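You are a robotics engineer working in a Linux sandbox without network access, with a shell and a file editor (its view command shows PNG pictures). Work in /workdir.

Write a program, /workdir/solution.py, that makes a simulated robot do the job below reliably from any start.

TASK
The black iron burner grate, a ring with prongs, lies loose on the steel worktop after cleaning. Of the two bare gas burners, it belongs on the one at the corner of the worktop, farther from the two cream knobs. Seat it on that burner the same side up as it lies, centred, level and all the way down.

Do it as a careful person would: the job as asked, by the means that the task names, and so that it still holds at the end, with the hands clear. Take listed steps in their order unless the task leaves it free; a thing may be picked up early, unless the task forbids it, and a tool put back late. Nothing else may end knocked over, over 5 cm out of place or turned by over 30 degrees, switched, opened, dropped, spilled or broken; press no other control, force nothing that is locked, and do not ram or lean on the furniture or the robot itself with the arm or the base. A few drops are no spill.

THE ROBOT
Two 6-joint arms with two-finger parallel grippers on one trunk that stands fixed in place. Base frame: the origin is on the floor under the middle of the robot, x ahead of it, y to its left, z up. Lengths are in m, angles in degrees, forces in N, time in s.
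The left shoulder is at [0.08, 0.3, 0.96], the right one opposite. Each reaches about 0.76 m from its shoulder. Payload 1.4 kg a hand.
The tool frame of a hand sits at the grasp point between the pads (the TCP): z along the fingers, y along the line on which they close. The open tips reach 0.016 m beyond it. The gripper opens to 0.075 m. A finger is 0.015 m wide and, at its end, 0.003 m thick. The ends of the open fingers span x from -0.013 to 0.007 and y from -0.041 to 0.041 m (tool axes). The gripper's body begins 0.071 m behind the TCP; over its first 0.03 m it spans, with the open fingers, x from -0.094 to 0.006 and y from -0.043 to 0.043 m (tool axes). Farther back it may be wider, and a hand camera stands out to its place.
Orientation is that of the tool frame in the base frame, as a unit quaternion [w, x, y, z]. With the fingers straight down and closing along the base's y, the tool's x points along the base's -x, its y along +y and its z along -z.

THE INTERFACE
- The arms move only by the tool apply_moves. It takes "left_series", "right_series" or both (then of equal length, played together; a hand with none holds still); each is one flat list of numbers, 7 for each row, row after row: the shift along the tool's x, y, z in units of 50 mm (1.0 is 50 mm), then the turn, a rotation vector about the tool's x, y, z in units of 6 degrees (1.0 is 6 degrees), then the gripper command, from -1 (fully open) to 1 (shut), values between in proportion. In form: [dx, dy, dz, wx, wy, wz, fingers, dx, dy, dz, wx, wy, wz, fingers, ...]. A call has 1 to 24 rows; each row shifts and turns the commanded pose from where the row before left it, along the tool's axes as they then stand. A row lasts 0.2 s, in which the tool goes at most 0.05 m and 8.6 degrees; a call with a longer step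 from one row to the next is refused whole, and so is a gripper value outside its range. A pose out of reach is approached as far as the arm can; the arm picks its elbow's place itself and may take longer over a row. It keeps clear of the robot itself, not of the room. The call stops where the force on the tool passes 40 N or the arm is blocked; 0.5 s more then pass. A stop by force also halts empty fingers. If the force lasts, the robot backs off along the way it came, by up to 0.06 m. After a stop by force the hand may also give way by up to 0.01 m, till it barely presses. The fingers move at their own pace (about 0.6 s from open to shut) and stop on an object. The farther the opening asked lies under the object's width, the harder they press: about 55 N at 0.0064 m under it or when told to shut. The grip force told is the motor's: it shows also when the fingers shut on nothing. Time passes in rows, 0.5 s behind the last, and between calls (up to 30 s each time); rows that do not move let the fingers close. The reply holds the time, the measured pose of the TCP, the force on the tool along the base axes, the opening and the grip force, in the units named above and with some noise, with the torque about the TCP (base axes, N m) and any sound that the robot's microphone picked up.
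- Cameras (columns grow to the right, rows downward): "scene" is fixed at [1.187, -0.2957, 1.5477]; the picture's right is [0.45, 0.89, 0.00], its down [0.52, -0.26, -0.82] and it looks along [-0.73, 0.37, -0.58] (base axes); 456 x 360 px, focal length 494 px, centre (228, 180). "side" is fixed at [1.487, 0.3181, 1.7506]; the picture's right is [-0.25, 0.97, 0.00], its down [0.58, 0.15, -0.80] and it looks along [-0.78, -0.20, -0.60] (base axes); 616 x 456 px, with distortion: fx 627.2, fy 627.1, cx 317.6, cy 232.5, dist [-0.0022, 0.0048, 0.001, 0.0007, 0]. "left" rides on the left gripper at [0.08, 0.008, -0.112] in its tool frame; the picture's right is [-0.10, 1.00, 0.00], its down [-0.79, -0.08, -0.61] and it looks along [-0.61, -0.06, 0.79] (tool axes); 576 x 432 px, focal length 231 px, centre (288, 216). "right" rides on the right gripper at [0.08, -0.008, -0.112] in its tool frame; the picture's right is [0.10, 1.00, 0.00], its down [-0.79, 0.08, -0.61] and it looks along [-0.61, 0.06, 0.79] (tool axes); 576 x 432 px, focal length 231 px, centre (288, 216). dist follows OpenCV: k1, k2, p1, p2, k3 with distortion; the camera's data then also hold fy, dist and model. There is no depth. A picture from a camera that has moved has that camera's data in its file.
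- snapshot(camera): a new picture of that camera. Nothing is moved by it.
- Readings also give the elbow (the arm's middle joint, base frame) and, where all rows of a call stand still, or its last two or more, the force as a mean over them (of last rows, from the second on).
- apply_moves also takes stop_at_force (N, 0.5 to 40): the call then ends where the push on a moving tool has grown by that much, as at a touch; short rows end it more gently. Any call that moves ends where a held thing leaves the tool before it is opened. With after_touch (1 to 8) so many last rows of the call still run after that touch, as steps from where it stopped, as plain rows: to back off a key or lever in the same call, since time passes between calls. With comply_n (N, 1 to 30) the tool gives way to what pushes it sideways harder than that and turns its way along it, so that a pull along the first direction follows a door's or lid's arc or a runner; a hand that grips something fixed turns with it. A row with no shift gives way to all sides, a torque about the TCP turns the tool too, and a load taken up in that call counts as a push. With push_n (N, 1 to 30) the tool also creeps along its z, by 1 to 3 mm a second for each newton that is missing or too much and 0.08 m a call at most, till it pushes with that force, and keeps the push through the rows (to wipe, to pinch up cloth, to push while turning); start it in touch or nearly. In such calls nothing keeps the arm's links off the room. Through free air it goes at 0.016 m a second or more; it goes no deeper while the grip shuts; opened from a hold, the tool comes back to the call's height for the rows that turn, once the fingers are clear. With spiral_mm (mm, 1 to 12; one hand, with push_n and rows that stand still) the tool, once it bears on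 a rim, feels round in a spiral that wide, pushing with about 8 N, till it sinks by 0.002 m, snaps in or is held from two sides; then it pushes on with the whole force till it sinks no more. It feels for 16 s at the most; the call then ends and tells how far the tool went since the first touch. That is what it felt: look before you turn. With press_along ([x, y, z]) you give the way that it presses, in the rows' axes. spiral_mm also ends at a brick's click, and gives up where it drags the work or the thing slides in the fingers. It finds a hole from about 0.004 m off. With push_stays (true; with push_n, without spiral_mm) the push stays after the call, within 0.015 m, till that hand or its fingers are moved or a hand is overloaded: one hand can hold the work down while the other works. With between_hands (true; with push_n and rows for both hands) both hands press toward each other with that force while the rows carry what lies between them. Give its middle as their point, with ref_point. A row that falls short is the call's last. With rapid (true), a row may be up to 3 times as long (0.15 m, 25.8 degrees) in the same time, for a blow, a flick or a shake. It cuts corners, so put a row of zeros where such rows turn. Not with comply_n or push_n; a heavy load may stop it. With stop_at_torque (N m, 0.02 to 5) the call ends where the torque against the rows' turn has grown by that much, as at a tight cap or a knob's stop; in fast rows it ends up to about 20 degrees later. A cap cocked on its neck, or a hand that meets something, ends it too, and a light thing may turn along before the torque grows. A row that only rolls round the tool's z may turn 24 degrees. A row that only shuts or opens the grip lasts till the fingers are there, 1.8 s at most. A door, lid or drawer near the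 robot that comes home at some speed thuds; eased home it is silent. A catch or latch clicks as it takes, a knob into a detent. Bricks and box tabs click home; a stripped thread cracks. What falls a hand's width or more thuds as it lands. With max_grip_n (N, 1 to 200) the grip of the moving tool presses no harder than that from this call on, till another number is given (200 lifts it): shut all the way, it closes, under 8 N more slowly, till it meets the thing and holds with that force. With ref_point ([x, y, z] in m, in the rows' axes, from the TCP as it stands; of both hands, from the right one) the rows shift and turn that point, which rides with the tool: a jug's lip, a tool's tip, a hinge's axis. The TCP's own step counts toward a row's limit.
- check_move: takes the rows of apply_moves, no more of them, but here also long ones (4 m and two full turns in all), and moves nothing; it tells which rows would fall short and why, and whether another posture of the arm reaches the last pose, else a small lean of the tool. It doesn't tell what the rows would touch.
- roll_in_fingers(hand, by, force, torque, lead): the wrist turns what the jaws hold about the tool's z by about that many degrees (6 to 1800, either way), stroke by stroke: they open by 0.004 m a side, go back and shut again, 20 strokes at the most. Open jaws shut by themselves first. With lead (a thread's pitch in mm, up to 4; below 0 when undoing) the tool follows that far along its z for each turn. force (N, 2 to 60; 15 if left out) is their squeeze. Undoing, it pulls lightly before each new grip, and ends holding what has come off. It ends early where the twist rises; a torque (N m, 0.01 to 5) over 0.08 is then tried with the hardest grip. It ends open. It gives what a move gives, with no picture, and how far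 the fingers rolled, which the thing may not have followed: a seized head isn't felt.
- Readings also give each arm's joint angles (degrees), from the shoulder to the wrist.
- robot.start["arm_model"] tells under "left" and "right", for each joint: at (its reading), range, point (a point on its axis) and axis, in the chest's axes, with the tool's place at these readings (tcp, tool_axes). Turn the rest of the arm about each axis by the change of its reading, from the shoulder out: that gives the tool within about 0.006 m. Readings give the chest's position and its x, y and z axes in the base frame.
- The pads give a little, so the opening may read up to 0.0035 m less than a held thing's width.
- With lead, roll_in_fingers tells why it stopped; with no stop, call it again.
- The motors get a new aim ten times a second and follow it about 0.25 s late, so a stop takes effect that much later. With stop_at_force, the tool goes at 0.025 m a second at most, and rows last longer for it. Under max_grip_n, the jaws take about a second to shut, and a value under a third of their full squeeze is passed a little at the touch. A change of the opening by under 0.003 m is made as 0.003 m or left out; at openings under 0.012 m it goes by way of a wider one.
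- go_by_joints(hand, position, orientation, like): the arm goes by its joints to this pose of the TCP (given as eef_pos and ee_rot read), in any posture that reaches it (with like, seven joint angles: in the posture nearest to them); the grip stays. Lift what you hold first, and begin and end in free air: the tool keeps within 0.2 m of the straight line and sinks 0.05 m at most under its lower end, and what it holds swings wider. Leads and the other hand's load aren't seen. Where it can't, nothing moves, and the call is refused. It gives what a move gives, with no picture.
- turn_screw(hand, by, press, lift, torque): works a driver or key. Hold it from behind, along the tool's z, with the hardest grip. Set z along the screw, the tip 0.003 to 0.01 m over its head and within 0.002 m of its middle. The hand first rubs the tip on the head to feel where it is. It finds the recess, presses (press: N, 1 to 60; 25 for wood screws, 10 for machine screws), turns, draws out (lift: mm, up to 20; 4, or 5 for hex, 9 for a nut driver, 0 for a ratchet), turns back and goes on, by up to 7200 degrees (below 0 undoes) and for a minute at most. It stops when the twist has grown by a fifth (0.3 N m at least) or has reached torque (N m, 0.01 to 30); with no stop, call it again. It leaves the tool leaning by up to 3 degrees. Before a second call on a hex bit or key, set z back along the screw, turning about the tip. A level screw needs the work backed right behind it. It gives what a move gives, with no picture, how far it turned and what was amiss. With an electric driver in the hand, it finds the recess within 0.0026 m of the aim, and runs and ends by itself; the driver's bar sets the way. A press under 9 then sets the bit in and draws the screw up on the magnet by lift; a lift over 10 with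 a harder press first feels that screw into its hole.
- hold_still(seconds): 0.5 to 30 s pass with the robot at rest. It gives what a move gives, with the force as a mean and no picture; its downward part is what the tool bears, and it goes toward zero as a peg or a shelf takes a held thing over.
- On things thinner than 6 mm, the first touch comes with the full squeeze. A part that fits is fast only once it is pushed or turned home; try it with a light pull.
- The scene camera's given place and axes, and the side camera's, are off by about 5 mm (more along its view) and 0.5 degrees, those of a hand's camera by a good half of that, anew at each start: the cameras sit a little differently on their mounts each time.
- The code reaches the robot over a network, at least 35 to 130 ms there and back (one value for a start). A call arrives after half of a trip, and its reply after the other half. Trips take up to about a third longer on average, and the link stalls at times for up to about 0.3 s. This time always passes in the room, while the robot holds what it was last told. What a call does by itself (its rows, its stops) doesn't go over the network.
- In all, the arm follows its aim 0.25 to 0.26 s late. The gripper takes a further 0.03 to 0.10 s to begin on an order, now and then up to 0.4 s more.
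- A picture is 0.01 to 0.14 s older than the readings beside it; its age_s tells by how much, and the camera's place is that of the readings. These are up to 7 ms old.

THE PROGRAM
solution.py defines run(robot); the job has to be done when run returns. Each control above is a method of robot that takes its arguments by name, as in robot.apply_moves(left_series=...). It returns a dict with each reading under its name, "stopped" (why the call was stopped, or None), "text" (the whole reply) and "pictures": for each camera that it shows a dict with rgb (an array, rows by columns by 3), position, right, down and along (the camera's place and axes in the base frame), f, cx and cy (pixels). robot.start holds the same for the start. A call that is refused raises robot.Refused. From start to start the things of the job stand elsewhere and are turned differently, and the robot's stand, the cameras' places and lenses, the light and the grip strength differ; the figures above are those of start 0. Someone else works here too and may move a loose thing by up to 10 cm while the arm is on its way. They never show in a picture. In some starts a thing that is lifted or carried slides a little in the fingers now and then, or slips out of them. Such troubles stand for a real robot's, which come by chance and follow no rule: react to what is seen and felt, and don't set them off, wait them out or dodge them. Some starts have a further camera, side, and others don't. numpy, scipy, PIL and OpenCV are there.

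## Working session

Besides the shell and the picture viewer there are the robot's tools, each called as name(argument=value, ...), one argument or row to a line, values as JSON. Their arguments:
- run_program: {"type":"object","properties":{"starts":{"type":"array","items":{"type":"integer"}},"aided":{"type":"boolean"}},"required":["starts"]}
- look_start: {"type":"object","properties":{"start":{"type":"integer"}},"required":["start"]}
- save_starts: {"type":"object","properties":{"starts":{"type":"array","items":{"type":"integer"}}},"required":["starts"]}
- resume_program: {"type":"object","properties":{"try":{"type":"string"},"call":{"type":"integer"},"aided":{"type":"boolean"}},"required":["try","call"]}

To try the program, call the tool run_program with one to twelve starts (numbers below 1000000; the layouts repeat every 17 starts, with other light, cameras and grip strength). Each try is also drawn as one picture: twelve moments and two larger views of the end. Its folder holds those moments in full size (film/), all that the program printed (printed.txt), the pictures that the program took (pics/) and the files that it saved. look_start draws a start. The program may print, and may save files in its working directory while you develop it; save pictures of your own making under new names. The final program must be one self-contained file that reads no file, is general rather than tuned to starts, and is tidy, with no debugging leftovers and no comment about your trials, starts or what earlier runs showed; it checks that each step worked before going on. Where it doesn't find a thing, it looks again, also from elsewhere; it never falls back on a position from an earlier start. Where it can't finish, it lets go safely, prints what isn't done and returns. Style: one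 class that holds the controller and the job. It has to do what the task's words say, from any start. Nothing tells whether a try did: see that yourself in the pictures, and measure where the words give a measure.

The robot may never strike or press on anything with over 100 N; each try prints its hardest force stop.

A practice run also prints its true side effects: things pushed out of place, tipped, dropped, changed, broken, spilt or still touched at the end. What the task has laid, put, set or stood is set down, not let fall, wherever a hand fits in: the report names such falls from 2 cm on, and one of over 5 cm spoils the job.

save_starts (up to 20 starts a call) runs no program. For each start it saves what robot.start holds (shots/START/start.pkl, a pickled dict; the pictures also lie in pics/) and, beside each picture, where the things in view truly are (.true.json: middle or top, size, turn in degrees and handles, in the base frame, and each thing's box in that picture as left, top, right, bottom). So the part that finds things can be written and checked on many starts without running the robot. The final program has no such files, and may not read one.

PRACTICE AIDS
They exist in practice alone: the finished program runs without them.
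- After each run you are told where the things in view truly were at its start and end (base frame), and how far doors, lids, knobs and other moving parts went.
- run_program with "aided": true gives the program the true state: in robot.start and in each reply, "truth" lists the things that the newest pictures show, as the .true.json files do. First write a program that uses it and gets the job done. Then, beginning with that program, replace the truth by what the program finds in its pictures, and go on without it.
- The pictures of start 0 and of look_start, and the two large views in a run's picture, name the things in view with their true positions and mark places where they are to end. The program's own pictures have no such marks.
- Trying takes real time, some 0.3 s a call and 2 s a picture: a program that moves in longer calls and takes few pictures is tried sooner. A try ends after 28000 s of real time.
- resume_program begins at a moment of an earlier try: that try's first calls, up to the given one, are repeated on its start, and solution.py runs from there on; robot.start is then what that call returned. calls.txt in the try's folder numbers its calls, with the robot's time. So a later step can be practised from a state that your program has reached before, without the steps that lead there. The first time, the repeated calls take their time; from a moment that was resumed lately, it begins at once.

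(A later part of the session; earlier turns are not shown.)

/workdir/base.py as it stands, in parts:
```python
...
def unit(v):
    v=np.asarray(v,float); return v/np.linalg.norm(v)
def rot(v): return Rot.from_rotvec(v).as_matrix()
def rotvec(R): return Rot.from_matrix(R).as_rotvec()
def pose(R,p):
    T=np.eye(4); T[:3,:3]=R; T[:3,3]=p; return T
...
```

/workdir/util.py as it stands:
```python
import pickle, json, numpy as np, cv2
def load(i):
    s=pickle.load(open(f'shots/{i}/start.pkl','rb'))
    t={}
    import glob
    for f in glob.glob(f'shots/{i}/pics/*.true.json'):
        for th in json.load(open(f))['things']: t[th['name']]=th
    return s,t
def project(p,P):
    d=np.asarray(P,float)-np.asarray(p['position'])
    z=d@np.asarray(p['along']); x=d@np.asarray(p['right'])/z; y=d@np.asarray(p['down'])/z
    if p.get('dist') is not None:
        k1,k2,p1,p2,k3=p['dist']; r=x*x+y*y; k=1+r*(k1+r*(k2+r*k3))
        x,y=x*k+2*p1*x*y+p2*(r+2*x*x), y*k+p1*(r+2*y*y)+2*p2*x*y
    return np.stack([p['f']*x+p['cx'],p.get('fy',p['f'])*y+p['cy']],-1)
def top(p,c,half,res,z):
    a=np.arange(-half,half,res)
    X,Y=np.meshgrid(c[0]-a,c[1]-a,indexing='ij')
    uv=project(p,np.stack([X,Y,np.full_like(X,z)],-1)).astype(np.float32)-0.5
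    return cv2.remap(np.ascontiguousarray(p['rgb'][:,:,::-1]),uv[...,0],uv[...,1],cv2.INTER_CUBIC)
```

```bash
cd /workdir; ls runs/002_start0 runs/002_start0/pics; head -c 4500 runs/002_start0/printed.txt; cat runs/002_start0/calls.txt | cut -c1-150 | head -8
```

```text
runs/002_start0:
calls.txt
film
film.png
log.pkl
pics
printed.txt
solution.py

runs/002_start0/pics:
000_left.json
000_left.png
000_right.json
000_right.png
000_scene.json
000_scene.png
000_side.json
000_side.png
004_scene.json
004_scene.png
006_right.json
006_right.png
007_left.json
007_left.png
009_right.json
009_right.png
010_left.json
010_left.png
013_right.json
013_right.png
014_left.json
014_left.png
015_scene.json
015_scene.png
016_side.json
016_side.png
018_left.json
018_left.png
021_right.json
021_right.png
023_right.json
023_right.png
024_scene.json
024_scene.png
025_side.json
025_side.png
[{'name': 'burner grate', 'centre': [0.615, -0.113, 0.922], 'size': [0.242, 0.242, 0.024], 'yaw': -146.0, 'tilt': 0, 'foot_top_z': [0.91, 0.933]}, {'name': "right burner's grate seat", 'top': [0.629, 0.207, 0.91], 'size': [0.04, 0.04], 'yaw': -180.0}, {'name': 'drip bowl', 'centre': [0.629, 0.207, 0.893], 'size': [0.228, 0.228, 0.025], 'yaw': -180.0, 'tilt': 0, 'foot_top_z': [0.881, 0.906]}]
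up t=1.6 left p=[0.3926 0.2997 1.0052] dp=[ -1.2  -0.4 -35.8] dr=[ 0.   0.2 -0.1] F=[-0.4, -0.8, -0.7] M=[0.02, -0.05, -0.03] w=0.0751 g=0.1 q=[0.4, 25.2, 0.0, 68.1, 87.6, 90.5, -0.3] stop=None
up t=1.6 right p=[ 0.3974 -0.2975  1.0108] dp=[ -0.9   0.4 -24.8] dr=[ 0.  -0.1 -0. ] F=[-4.2, 0.8, -3.0] M=[-0.03, -0.05, 0.02] w=0.0751 g=0.1 q=[0.3, 25.1, 0.0, 66.6, 87.7, 89.7, -0.3] stop=None
     grate [0.615, -0.113, 0.922] -146.0 0 [0.91, 0.933]
dict_keys(['stopped', 'text', 'time', 'left_eef_pos', 'left_ee_rot', 'left_contact_force', 'left_ft_torque', 'left_grip_width', 'left_grasp_force', 'left_joint angles', 'left_elbow', 'left hand out of reach, approached as far as the arm can', 'right_eef_pos', 'right_ee_rot', 'right_contact_force', 'right_ft_torque', 'right_grip_width', 'right_grasp_force', 'right_joint angles', 'right_elbow', "left joints allow a turn about the tool's z of", "right joints allow a turn about the tool's z of", 'chest position', 'chest axes', 'truth', 'pictures']) dict_keys([])
time: 1.6
left_eef_pos: [0.3926, 0.2997, 1.0052]
left_ee_rot: [-0.008, 0.006, 1.0, 0.004]
left_contact_force: [-0.4, -0.8, -0.7]
left_ft_torque: [0.02, -0.05, -0.03]
left_grip_width: 0.0751
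left_grasp_force: 0.1
left_joint angles: [0.4, 25.2, 0.0, 68.1, 87.6, 90.5, -0.3]
left_elbow: [0.1921, 0.2991, 1.1991]
left hand out of reach, approached as far as the arm can: row 5 (row 5: joint 4 at its end (1 is at the shoulder); short by 0.008 m and 0.0 degrees)
right_eef_pos: [0.3974, -0.2975, 1.0108]
right_ee_rot: [0.005, -0.005, 1.0, 0.003]
right_contact_force: [-4.2, 0.8, -3.0]
right_ft_torque: [-0.03, -0.05, 0.02]
right_grip_width: 0.0751
right_grasp_force: 0.1
right_joint angles: [0.3, 25.1, 0.0, 66.6, 87.7, 89.7, -0.3]
right_elbow: [0.192, -0.2991, 1.1991]
left joints allow a turn about the tool's z of: [120.0, -120.0]
right joints allow a turn about the tool's z of: [120.0, -120.0]
chest position: [0.0, 0.0002, 0.9601]
chest axes: [[1.0, 0.0, 0.0], [0.0, 1.0, 0.0], [0.0, 0.0, 1.0]]
same t=2.4 left p=[0.3928 0.2998 1.0051] dp=[ -1.   -0.3 -35.9] dr=[ 0.   0.2 -0.1] F=[-1.0, -0.5, -1.2] M=[0.02, -0.04, 0.0] w=0.0751 g=0.1 q=[0.3, 25.2, 0.0, 68.1, 87.6, 90.5, -0.3] stop=None
same t=2.4 right p=[ 0.3975 -0.2976  1.0109] dp=[ -0.8   0.3 -24.7] dr=[ 0.  -0.2 -0. ] F=[-3.8, -0.9, -2.3] M=[0.0, -0.01, -0.02] w=0.0751 g=0.1 q=[0.3, 25.1, 0.0, 66.6, 87.6, 89.7, -0.3] stop=None
     grate [0.615, -0.113, 0.922] -146.0 0 [0.91, 0.933]
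same t=3.1 left p=[0.3928 0.2998 1.0051] dp=[ -1.   -0.3 -35.9] dr=[ 0.   0.2 -0.1] F=[-1.6, -0.1, -2.0] M=[-0.01, -0.06, 0.0] w=0.0751 g=0.1 q=[0.3, 25.2, 0.0, 68.0, 87.6, 90.5, -0.3] stop=None
same t=3.1 right p=[ 0.3976 -0.2976  1.0109] dp=[ -0.7   0.3 -24.7] dr=[ 0.  -0.2 -0. ] F=[-4.2, -0.4, -2.5] M=[-0.02, -0.06, 0.01] w=0.0751 g=0.2 q=[0.3, 25.1, 0.0, 66.6, 87.6, 89.7, -0.3] stop=None
     grate [0.615, -0.113, 0.922] -146.0 0 [0.91, 0.933]
dict_keys(['stopped', 'text', 'taken', 'truth', 'pictures'])
taken
a t=5.0 right p=[ 0.4775 -0.1506  1.0259] dp=[ -2.5  -0.6 -24.1] dr=[ 0.1  0.5 -0.5] F=[-6.8, -4.3, -4.3] M=[0.05, 0.01, 0.05] w=0.0751 g=0.1 q=[19.6, 27.3, 0.0, 60.7, 67.5, 89.8, 0.2] stop=None
a t=5.0 left p=[0.4973 0.2305 1.0206] dp=[ -2.7   0.5 -29.4] dr=[-0.1 -0.3  0.1] F=[-7.6, 1.6, -3.3] M=[-0.01, 0.03, -0.02] w=0.0751 g=0.0 q=[9.0, 25.7, 0.0, 64.6, 64.4, 89.6, -0.8] stop=None
     grate [0.615, -0.113, 0.922] -146.0 0 [0.91, 0.933]
b t=6.5 right p=[ 0.5468 -0.1293  0.9775] dp=[ -3.2   0.7 -22.5] dr=[-0.2  0.3  0. ] F=[-9.3, -2.0, -4.2] M=[0.02, 0.0, -0.06] w=0.0751 g=0.0 q=[19.3, 39.2, 0.0, 54.7, 56.6, 89.7, -0.6] stop=None
b t=6.5 left p=[0.5678 0.211  0.9494] dp=[ -2.2   1.  -30.6] dr=[ 0.1  0.1 -0.3] F=[-1.5, -0.1, 0.2] M=[0.09, 0.12, -0.02] w=0.0751 g=0.0 q=[9.9, 40.2, 0.0, 58.8, 53.0, 89.9, -0.3] stop=None
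     grate [0.615, -0.113, 0.922] -146.0 0 [0.91, 0.933]
c t=10.5 right p=[ 0.6002 -0.1478  1.0467] dp=[  0.2   2.2 -33.3] dr=[-0.2  1.2  0.5] F=[9.6, 1.9, 3.9] M=[-0.02, 0.05, 0.1] w=0.0751 g=0.1 q=[9.2, 35.4, 0.0, 54.8, 51.5, 82.8, 81.3] stop=None
c t=10.5 left p=[0.6188 0.2472 1.0387] dp=[ -11 1.6 s apply_moves
2 2.4 s apply_moves
3 3.1 s apply_moves
4 3.2 s snapshot
5 5.0 s apply_moves
6 5.1 s snapshot
7 5.2 s snapshot
8 6.5 s apply_moves
```

View /workdir/runs/002_start0/film.png

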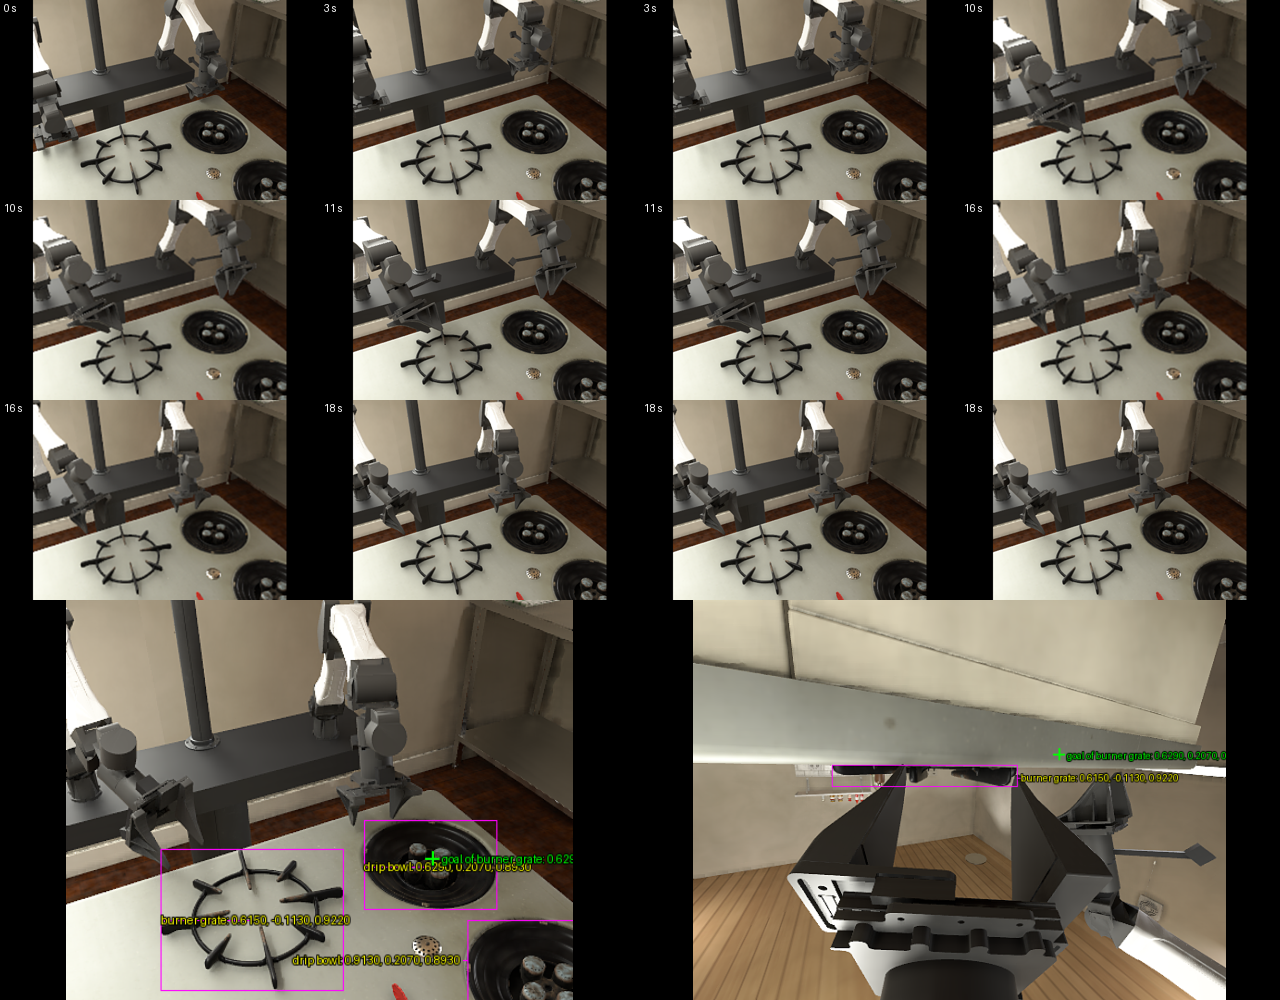

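```bash
cd /workdir; cat > mont.py <<'E'
import sys,cv2,numpy as np
out,cols,scale=sys.argv[1],int(sys.argv[2]),float(sys.argv[3]); ims=[]
for f in sys.argv[4:]:
    im=cv2.imread(f)
    if f.endswith(('_left.png','_right.png')): im=im[::-1,::-1]
    im=cv2.resize(im,(int(576*scale),int(432*scale)),interpolation=cv2.INTER_AREA if scale<1 else cv2.INTER_CUBIC); cv2.putText(im,f.split('/')[-1],(5,18),0,0.6,(0,255,0),1); ims.append(im)
while len(ims)%cols: ims.append(ims[0]*0)
cv2.imwrite(out,np.vstack([np.hstack(ims[i:i+cols]) for i in range(0,len(ims),cols)]))
E
P=runs/002_start0/pics; python3 mont.py my/a.png 3 1 $P/006_right.png $P/007_left.png $P/009_right.png $P/010_left.png $P/013_right.png $P/014_left.png $P/018_left.png $P/021_right.png $P/016_side.png
```

```text
(no output)
```

View /workdir/my/a.png

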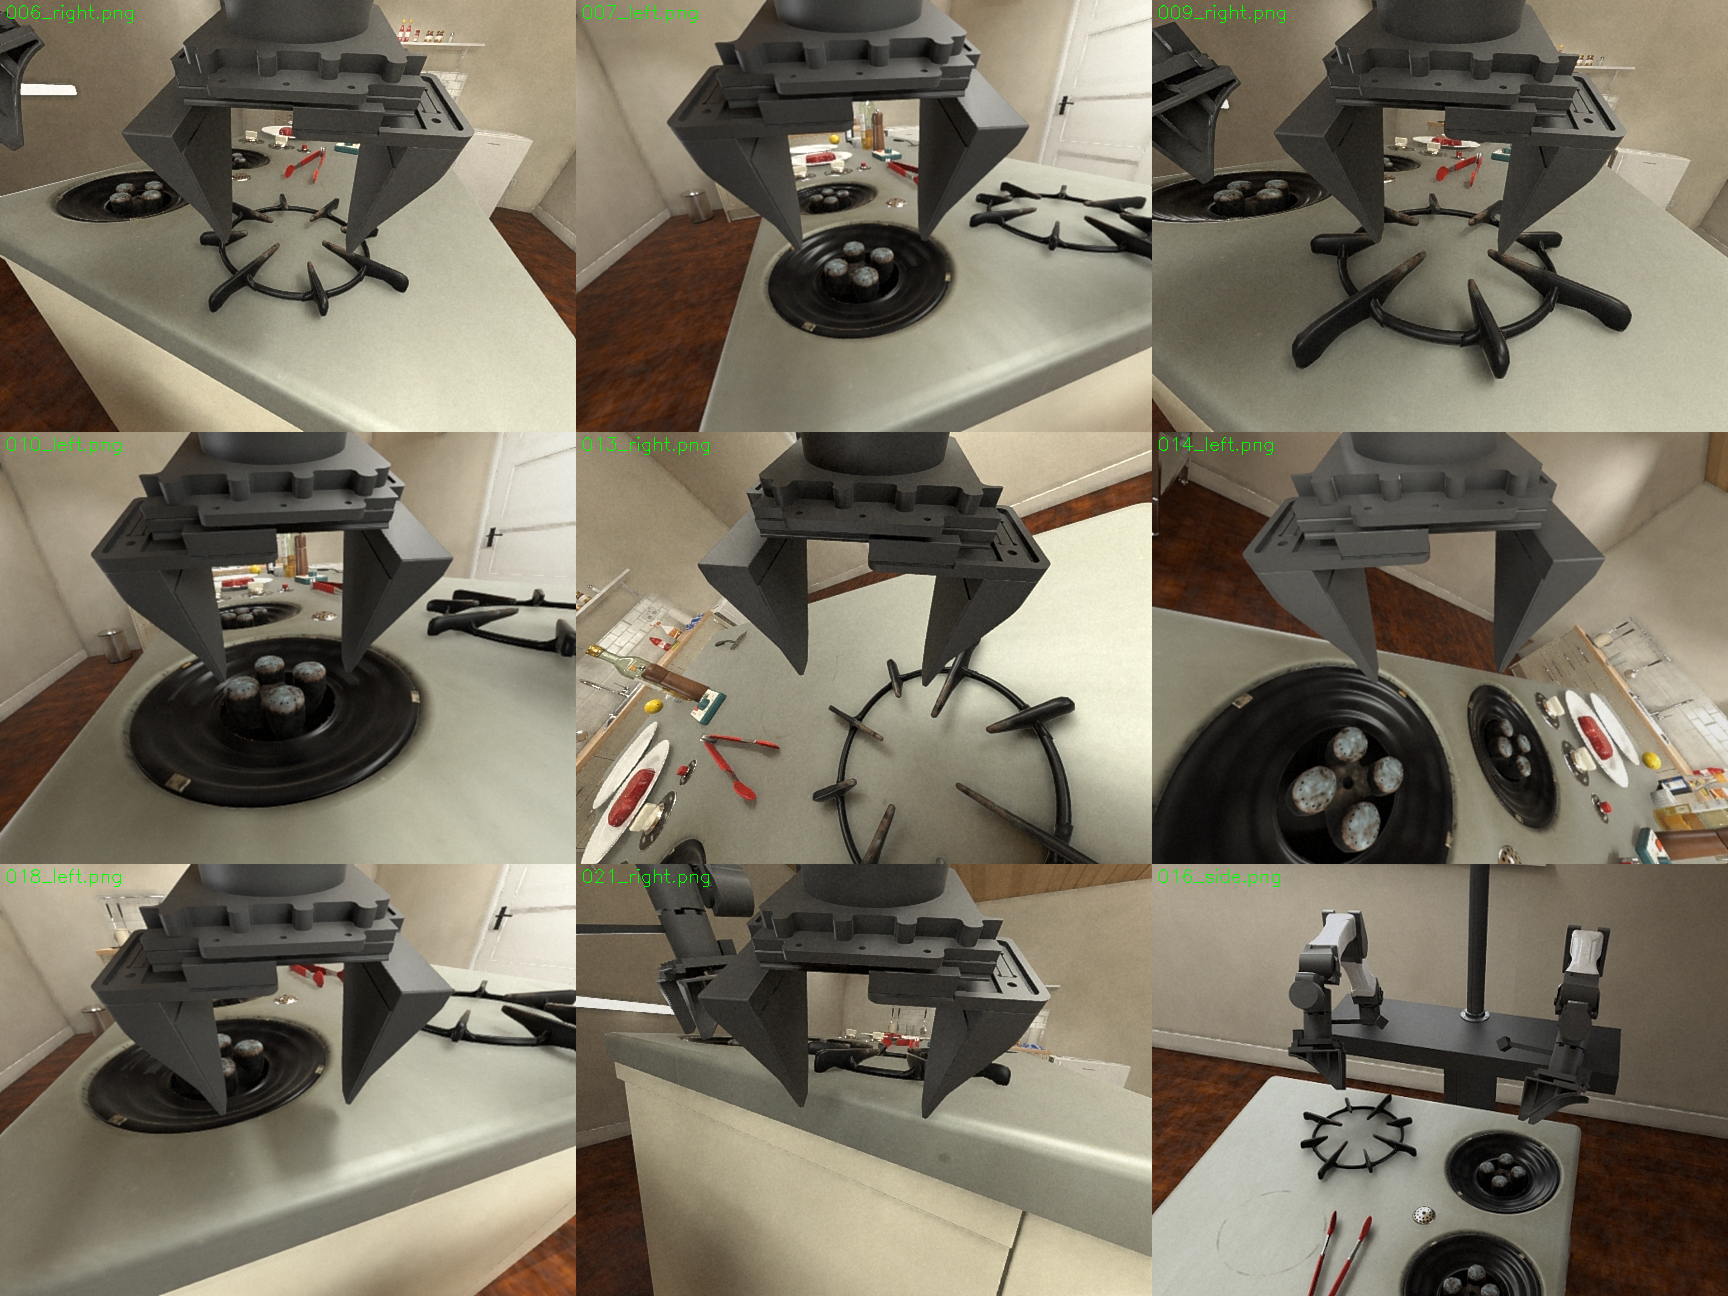

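```bash
cd /workdir; python3 -c "
import cv2,numpy as np
P='runs/002_start0/pics/'
def c(f,x,y,w,h,s):
    im=cv2.imread(P+f)[::-1,::-1][y:y+h,x:x+w]; im=(255*(im/255.)**0.55).astype(np.uint8)
    return cv2.resize(im,None,fx=s,fy=s,interpolation=cv2.INTER_CUBIC)
a=c('009_right.png',130,185,360,200,4); b=c('021_right.png',210,165,240,65,6); d=np.hstack([c('010_left.png',396,140,180,90,4),c('010_left.png',110,295,180,90,4)])
cv2.imwrite('my/a.png',np.vstack([a,b,d]))"
```

```text
(no output)
```

View /workdir/my/a.png

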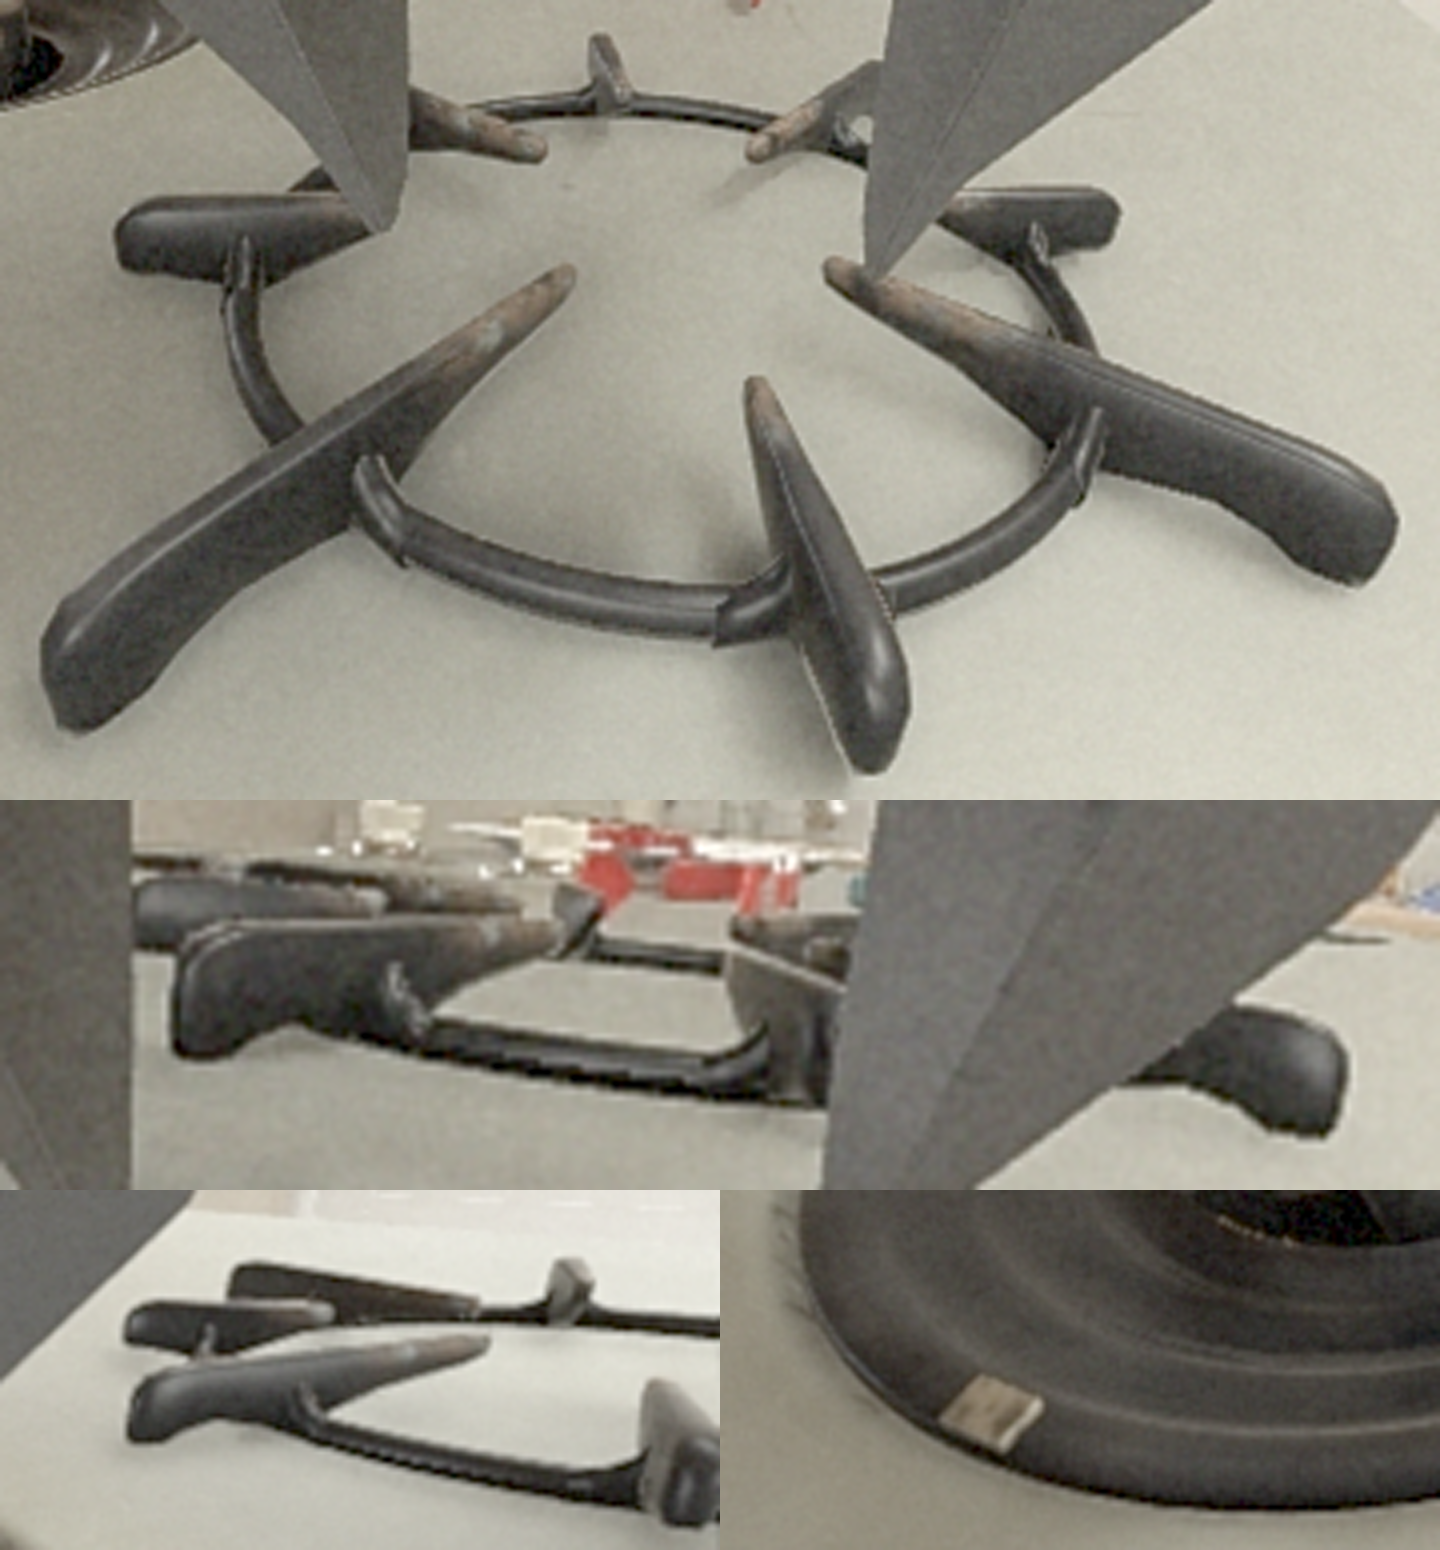

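```bash
cd /workdir; python3 -c "
from base import *
from util import *
ims=[]
for i in range(20):
    s,t=load(i)
    for h in ['left','right']:
        p=s['pictures'][h]; w,x,y,z=s[h+'_ee_rot']; R=Rot.from_quat([x,y,z,w]).as_matrix()
        if i<8: print(i,h,s[h+'_eef_pos'],(R.T@(p['position']-s[h+'_eef_pos'])).round(3),(R.T@p['along']).round(2),(R.T@p['right']).round(2),p['f'],p['cx'],p['rgb'].shape,p.get('dist'),s['chest position'])
    ims.append(cv2.resize(p['rgb'][::-1,::-1,::-1],(288,216),interpolation=cv2.INTER_AREA))
cv2.imwrite('my/a.png',np.vstack([np.hstack(ims[i:i+5]) for i in range(0,20,5)]))
"
```

```text
0 left [0.3938, 0.3001, 0.891] [ 0.08   0.007 -0.112] [-0.61 -0.06  0.79] [-0.1  1.  -0. ] 231.4 288.0 (432, 576, 3) None [0.0, 0.0002, 0.9601]
0 right [0.3983, -0.2979, 0.8856] [ 0.079 -0.007 -0.111] [-0.61  0.06  0.79] [0.1 1.  0. ] 231.4 288.0 (432, 576, 3) None [0.0, 0.0002, 0.9601]
1 left [0.3981, 0.2972, 0.8843] [ 0.08   0.007 -0.112] [-0.61 -0.06  0.79] [-0.1  1.  -0. ] 231.4 288.0 (432, 576, 3) None [0.0001, -0.0002, 0.9599]
1 right [0.3059, -0.2998, 0.8837] [ 0.08  -0.007 -0.111] [-0.61  0.06  0.79] [ 0.1  1.  -0. ] 231.4 288.0 (432, 576, 3) None [0.0001, -0.0002, 0.9599]
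2 left [0.3981, 0.3015, 0.885] [ 0.08   0.008 -0.112] [-0.61 -0.06  0.79] [-0.1  1.  -0. ] 231.4 288.0 (432, 576, 3) None [-0.0001, -0.0001, 0.9601]
2 right [0.3974, -0.2996, 0.8848] [ 0.08  -0.009 -0.111] [-0.61  0.06  0.79] [ 0.1  1.  -0. ] 231.4 288.0 (432, 576, 3) None [-0.0001, -0.0001, 0.9601]
3 left [0.3986, 0.3022, 0.8863] [ 0.079  0.007 -0.112] [-0.61 -0.06  0.79] [-0.1  1.   0. ] 231.4 288.0 (432, 576, 3) None [-0.0001, 0.0001, 0.9599]
3 right [0.3974, -0.3006, 0.8849] [ 0.08  -0.007 -0.111] [-0.61  0.06  0.79] [ 0.1  1.  -0. ] 231.4 288.0 (432, 576, 3) None [-0.0001, 0.0001, 0.9599]
4 left [0.3976, 0.3005, 0.8851] [ 0.079  0.008 -0.112] [-0.61 -0.06  0.79] [-0.1  1.   0. ] 231.4 288.0 (432, 576, 3) None [0.0001, 0.0003, 0.9599]
4 right [0.3064, -0.2999, 0.8841] [ 0.081 -0.008 -0.111] [-0.61  0.06  0.79] [ 0.1  1.  -0. ] 231.4 288.0 (432, 576, 3) None [0.0001, 0.0003, 0.9599]
5 left [0.3968, 0.2989, 0.885] [ 0.079  0.008 -0.112] [-0.61 -0.06  0.79] [-0.09  1.   -0.  ] 231.4 288.0 (432, 576, 3) None [0.0001, 0.0002, 0.96]
5 right [0.3986, -0.3013, 0.884] [ 0.08  -0.007 -0.111] [-0.61  0.06  0.79] [0.1 1.  0. ] 231.4 288.0 (432, 576, 3) None [0.0001, 0.0002, 0.96]
6 left [0.3972, 0.2972, 0.8859] [ 0.08   0.007 -0.112] [-0.61 -0.06  0.79] [-0.1  1.   0. ] 231.4 288.0 (432, 576, 3) None [0.0, -0.0001, 0.96]
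6 right [0.3973, -0.3032, 0.8852] [ 0.079 -0.008 -0.111] [-0.61  0.06  0.79] [0.1 1.  0. ] 231.4 288.0 (432, 576, 3) None [0.0, -0.0001, 0.96]
7 left [0.3979, 0.3026, 0.8868] [ 0.079  0.008 -0.112] [-0.61 -0.06  0.79] [-0.1  1.  -0. ] 231.4 288.0 (432, 576, 3) None [0.0, 0.0001, 0.96]
7 right [0.394, -0.3028, 0.8852] [ 0.081 -0.008 -0.111] [-0.61  0.06  0.79] [ 0.1  1.  -0. ] 231.4 288.0 (432, 576, 3) None [0.0, 0.0001, 0.96]
```

View /workdir/my/a.png

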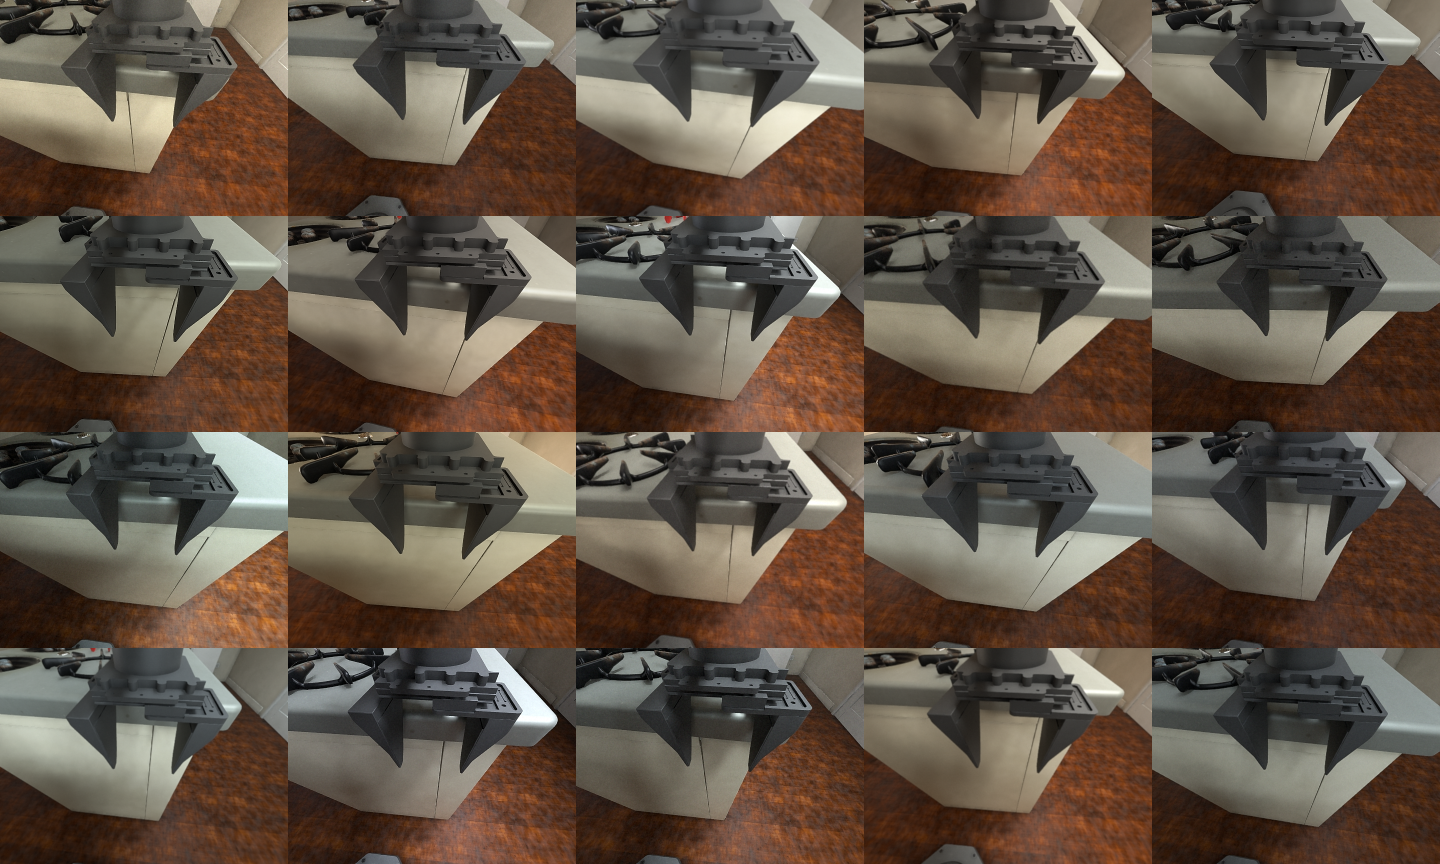

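```bash
cd /workdir; cat > vis0.py <<'E'
from base import *
from scipy.ndimage import map_coordinates
class View:
    def __init__(s,p):
        s.p=p; s.rgb=np.asarray(p['rgb']); s.grey=cv2.GaussianBlur(s.rgb.astype(np.float32).mean(2),(0,0),0.6)
        A=np.array([p['right'],p['down'],p['along']],float).T; u,_,v=np.linalg.svd(A)
        s.T=pose(u@v,p['position']); s.f=np.array([p['f'],p.get('fy',p['f'])]); s.c=np.array([p['cx'],p['cy']])-0.5; s.dist=p.get('dist'); s.mask=None
    def pix(s,P):
        z=np.maximum(P[...,2],1e-3); x=P[...,0]/z; y=P[...,1]/z
        if s.dist is not None:
            k1,k2,p1,p2,k3=s.dist; r=x*x+y*y; k=1+r*(k1+r*(k2+r*k3))
            x,y=x*k+2*p1*x*y+p2*(r+2*x*x), y*k+p1*(r+2*y*y)+2*p2*x*y
        return np.stack([x,y],-1)*s.f+s.c
    def at(s,uv): return map_coordinates(s.grey,[uv[...,1],uv[...,0]],order=1,mode='nearest')
def apply(T,P): return P@T[:3,:3].T+T[:3,3]
# r, z, radius in mm
LONG=np.array([[46,21.5,2],[70,20.5,3],[98,19.5,4],[135,19,4],[145,15,4],[146,4,3.5],[139,4,3.5],[128,9,3.5],[98,7,3.5],[90,8,3.5],[70,16,3]],float)
SHORT=np.array([[68,21.5,2],[85,20.5,3],[98,19.5,4],[115,19,4],[117,11,3.5],[98,7,3.5],[90,9,3.5]],float)
RING=np.array([97,6,3.5])
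def counts(P): return [max(1,int(round(np.linalg.norm((a-b)[:2])/3))) for a,b in zip(P,np.roll(P,-1,0))]
CL,CS=counts(LONG),counts(SHORT)
def model(long=LONG,short=SHORT,ring=RING):
    C=[];Tn=[];Rr=[];polys=[]
    for k in range(8):
        P=(long if k%2 else short)/1000; a=k*np.pi/4; B=np.array([[np.cos(a),np.sin(a),0],[0,0,1]])
        polys.append(P[:,:2]@B)
        for p,q,n in zip(P,np.roll(P,-1,0),CL if k%2 else CS):
            S=p+((np.arange(n)+.5)/n)[:,None]*(q-p); C.append(S[:,:2]@B); Rr.append(S[:,2]); Tn.append(np.tile(unit((q-p)[:2]@B),(n,1)))
        d=np.roll(P,-1,0)[:,:2]-P[:,:2]; d/=np.linalg.norm(d,axis=1)[:,None]; d=d+np.roll(d,1,0); d/=np.linalg.norm(d,axis=1)[:,None]
        C.append(P[:,:2]@B); Rr.append(P[:,2]); Tn.append(d@B)
    a=np.radians(np.arange(0,360,1.5)); C.append(np.c_[ring[0]*np.cos(a),ring[0]*np.sin(a),a*0+ring[1]]/1000); Tn.append(np.c_[-np.sin(a),np.cos(a),a*0]); Rr.append(a*0+ring[2]/1000)
    C=np.vstack(C); use=np.ones(len(C),bool); use[-len(a):]=np.abs((np.degrees(a)+22.5)%45-22.5)>8
    return C,np.vstack(Tn),np.concatenate(Rr),polys,use
def contour(v,T,M):
    C,Tn,Rr,polys,use=M
    P=apply(T,C); n=np.cross(Tn@T[:3,:3].T,P); l=np.linalg.norm(n,axis=1); n/=l[:,None]
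    ok=use&(l/np.linalg.norm(P,axis=1)>0.25)
    n=np.vstack([n,-n]); E=np.vstack([P,P])+n*np.r_[Rr,Rr][:,None]
    uv=v.pix(E); d=v.pix(E+n*1e-4)-uv; t=v.pix(E+1e-4*np.vstack([Tn,Tn])@T[:3,:3].T)-uv
    m=np.c_[-t[:,1],t[:,0]]; m*=(np.sign((m*d).sum(1))/(np.linalg.norm(m,axis=1)+1e-12))[:,None]
    return E,uv,m,np.r_[ok,ok]&(E[:,2]>0.03)
def silhouette(v,T,M,S=3):
    C,Tn,Rr,polys,use=M; h,w=v.grey.shape; im=np.zeros((h*S,w*S),np.uint8); P=apply(T,C)
    fx=lambda P: np.round(np.clip((v.pix(P)+.5)*S-.5,-1e4,1e4)*8).astype(np.int32)
    for p in polys: cv2.fillPoly(im,[fx(apply(T,p))],1,shift=3)
    for c,r,z in zip(fx(P),Rr,P[:,2]):
        if z>0.03: cv2.circle(im,(int(c[0]),int(c[1])),int(r/z*v.f[0]*S*8),1,-1,shift=3)
    return im
def look(im,uv,S=1):
    i=np.floor((uv+.5)*S).astype(int); h,w=im.shape; ins=(i[...,0]>=0)&(i[...,0]<w)&(i[...,1]>=0)&(i[...,1]<h)
    return np.where(ins,im[np.clip(i[...,1],0,h-1),np.clip(i[...,0],0,w-1)],1)>0
def edges(v,uv,m,L):
    s=np.arange(-L-1,L+1.01,0.5); pr=v.at(uv[:,None]+m[:,None]*s[None,:,None])
    g=pr[:,3:-1]-pr[:,1:-3]; s=s[2:-2]; rel=(pr[:,4:]-pr[:,:-4])/(pr[:,4:]+8)
    pk=np.zeros_like(g,bool); pk[:,1:-1]=(g[:,1:-1]>=g[:,2:])&(g[:,1:-1]>g[:,:-2])
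    sc=np.where(pk&(rel>0.2),g*np.exp(-0.5*(s/L)**2),0); j=sc.argmax(1); i=np.arange(len(j)); ok=sc[i,j]>0; j=np.clip(j,1,len(s)-2)
    a,b,c=g[i,j-1],g[i,j],g[i,j+1]
    return s[j]+0.25*(a-c)/np.minimum(a-2*b+c,-1e-6)*ok,ok
def match(v,T,M,L):
    E,uv,m,ok=contour(v,T,M); sil=silhouette(v,T,M)
    ok&=~look(sil,uv+m*1.0,3)&~look(sil,uv+m*2.5,3)
    if v.mask is not None: ok&=~look(v.mask,uv)
    idx=np.flatnonzero(ok); d,f=edges(v,uv[idx],m[idx],L)
    return idx,d,f,E,uv,m
def track(v,T,M,Ls,sig=(0.02,0.1)):
    T0=T.copy()
    for L in Ls:
        idx,d,f,E,uv,m=match(v,T,M,L); i=idx[f]; d=d[f]
        G=np.stack([((v.pix(E[i]+e*1e-5)-uv[i])*m[i]).sum(1)/1e-5 for e in np.eye(3)],1)
        J=np.c_[G,np.cross(E[i]-T[:3,3],G)]; x=np.zeros(6)
        W=np.diag(1/np.repeat(sig,3)**2)*L**2; e=np.r_[(T0-T)[:3,3],rotvec(T0[:3,:3]@T[:3,:3].T)]
        for _ in range(5):
            w=1/(1+((d-J@x)/(L/3))**2); x=np.linalg.solve(J.T@(J*w[:,None])+W,J.T@(w*d)+W@e)
        T=pose(rot(x[3:])@T[:3,:3],T[:3,3]+x[:3])
    r=d-J@x
    return T,(np.abs(r)<1).sum()/max(1,len(idx)),np.median(np.abs(r))
def draw(v,T,M,S=3):
    idx,d,f,E,uv,m=match(v,T,M,2); im=cv2.resize((255*(v.rgb[:,:,::-1]/255.)**.6).astype(np.uint8),None,fx=S,fy=S,interpolation=cv2.INTER_CUBIC)
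    for p,k in zip(uv[idx],f): cv2.circle(im,tuple(int(x) for x in (p+.5)*S),1,(0,255,0) if k else (0,0,255),-1)
    lo=np.maximum(uv[idx].min(0)*S-20,0).astype(int); hi=(uv[idx].max(0)*S+20).astype(int)
    return im[lo[1]:hi[1],lo[0]:hi[0]]
def tile(ims,cols,w,h):
    out=[]
    for im in ims:
        s=min(w/im.shape[1],h/im.shape[0]); im=cv2.resize(im,(int(im.shape[1]*s),int(im.shape[0]*s)),interpolation=cv2.INTER_AREA); o=np.zeros((h,w,3),np.uint8); o[:im.shape[0],:im.shape[1]]=im; out.append(o)
    while len(out)%cols: out.append(out[0]*0)
    return np.vstack([np.hstack(out[i:i+cols]) for i in range(0,len(out),cols)])
E
cat > fit0.py <<'E'
from vis0 import *
from util import load
from scipy.optimize import least_squares
M=model(); V=[]
for i in range(20):
    s,t=load(i); g=t['burner grate']; G=pose(rot([0,0,np.radians(g['yaw'])]),[*g['centre'][:2],0.91])
    for c in ['scene','side']:
        v=View(s['pictures'][c]); T=np.linalg.inv(v.T)@G
        if v.f[0]/T[2,3]<560: continue
        T,q,r=track(v,T,M,[10,10,8,6,4,3,2,2],(0.01,0.01)); print(i,c,round(q,2),round(r,2),((v.T@T-G)[:3,3]*1000).round(1))
        if q>0.6: V.append([v,T])
log=pickle.load(open('runs/002_start0/log.pkl','rb')); G=pose(rot([0,0,np.radians(-146)]),[0.615,-0.113,0.91]); nf=len(V)
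for tag,c,r in log:
    if tag in('a:right','b:right','c:right','a:left'):
        v=View(r['pictures'][tag[2:]]); best=None
        for k in range(12):
            D=pose(rot(np.random.randn(3)*0.035*(k>0)),[0,0,0])
            o=track(v,D@np.linalg.inv(v.T)@G,M,[16,12,10,8,6,4,3,2,2])
            if best is None or o[1]>best[1]: best=o
        T,q,r=best; print(tag,q,r); V.append([v,T])
x=np.r_[LONG.ravel(),SHORT.ravel(),RING]; x0=x.copy()
mk=lambda x: model(x[:LONG.size].reshape(-1,3),x[LONG.size:-3].reshape(-1,3),x[-3:])
for it in range(8):
    M=mk(x); obs=[]
    for e in V:
        e[1],q,r=track(e[0],e[1],M,[3,2]); idx,d,f,E,uv,m=match(e[0],e[1],M,3); i=idx[f]; obs.append((i,uv[i]+m[i]*d[f,None],m[i]))
    def res(x):
        M=mk(x); L=x[:LONG.size].reshape(-1,3); S=x[LONG.size:-3].reshape(-1,3)
        return np.concatenate([((contour(v,T,M)[1][i]-p)*m).sum(1) for (v,T),(i,p,m) in zip(V,obs)]+[(x-x0)*0.3])
    o=least_squares(res,x,loss='soft_l1',f_scale=0.5,max_nfev=4); x=o.x; print(it,np.median(np.abs(o.fun)))
L=x[:LONG.size].reshape(-1,3); S=x[LONG.size:-3].reshape(-1,3)
print(L.round(1).tolist(),S.round(1).tolist(),x[-3:].round(1))
for v,T in V[nf:]:
    D=G@np.linalg.inv(T); print('cam err',((D-v.T)[:3,3]*1000).round(1),np.degrees(rotvec(D[:3,:3]@v.T[:3,:3].T)).round(1))
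cv2.imwrite('my/a.png',tile([draw(v,T,mk(x))[::-1,::-1] for v,T in V[-4:]],2,800,500))
E
time python3 fit0.py
```

```text
0 scene 0.85 0.31 [-10.8  -0.6 -14.1]
2 side 0.73 0.33 [-0.4  4.8 -6.5]
3 side 0.76 0.4 [ 2.  -4.2 -8.6]
4 side 0.79 0.34 [-6.7 -2.4 -9.9]
5 side 0.75 0.39 [-13.8   1.5  -8.6]
6 scene 0.85 0.31 [-4.5 12.9 -9. ]
7 side 0.8 0.31 [  5.8   1.5 -12.1]
10 side 0.69 0.38 [-8.8  7.5 -3.9]
11 side 0.78 0.35 [ -7.8  -2.2 -10.9]
12 side 0.87 0.33 [  6.3   1.  -15.9]
13 side 0.71 0.34 [-2.6  3.1 -9.5]
16 side 0.8 0.32 [ -0.    6.7 -13.8]
17 side 0.85 0.35 [ 3.6 -1.6 -4.8]
18 side 0.67 0.38 [ 1.2  5.4 -8.2]
19 side 0.84 0.33 [-9.3 -6.8 -7.9]
0 0.2343926062748713Traceback (most recent call last):
  File "/workdir/fit0.py", line 26, in <module>
    e[1],q,r=track(e[0],e[1],M,[3,2]); idx,d,f,E,uv,m=match(e[0],e[1],M,3); i=idx[f]; obs.append((i,uv[i]+m[i]*d[f,None],m[i]))
             ~~~~~^^^^^^^^^^^^^^^^^^^
  File "/workdir/vis0.py", line 68, in track
    idx,d,f,E,uv,m=match(v,T,M,L); i=idx[f]; d=d[f]
                   ~~~~~^^^^^^^^^
  File "/workdir/vis0.py", line 60, in match
    E,uv,m,ok=contour(v,T,M); sil=silhouette(v,T,M)
                                  ~~~~~~~~~~^^^^^^^
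  File "/workdir/vis0.py", line 47, in silhouette
    if z>0.03: cv2.circle(im,(int(c[0]),int(c[1])),int(r/z*v.f[0]*S*8),1,-1,shift=3)
               ~~~~~~~~~~^^^^^^^^^^^^^^^^^^^^^^^^^^^^^^^^^^^^^^^^^^^^^^^^^^^^^^^^^^^
cv2.error: OpenCV(4.12.0) /io/opencv/modules/imgproc/src/drawing.cpp:1912: error: (-215:Assertion failed) radius >= 0 && thickness <= MAX_THICKNESS && 0 <= shift && shift <= XY_SHIFT in function 'circle'


real	0m3.636s
user	0m3.872s
sys	0m0.266s
```

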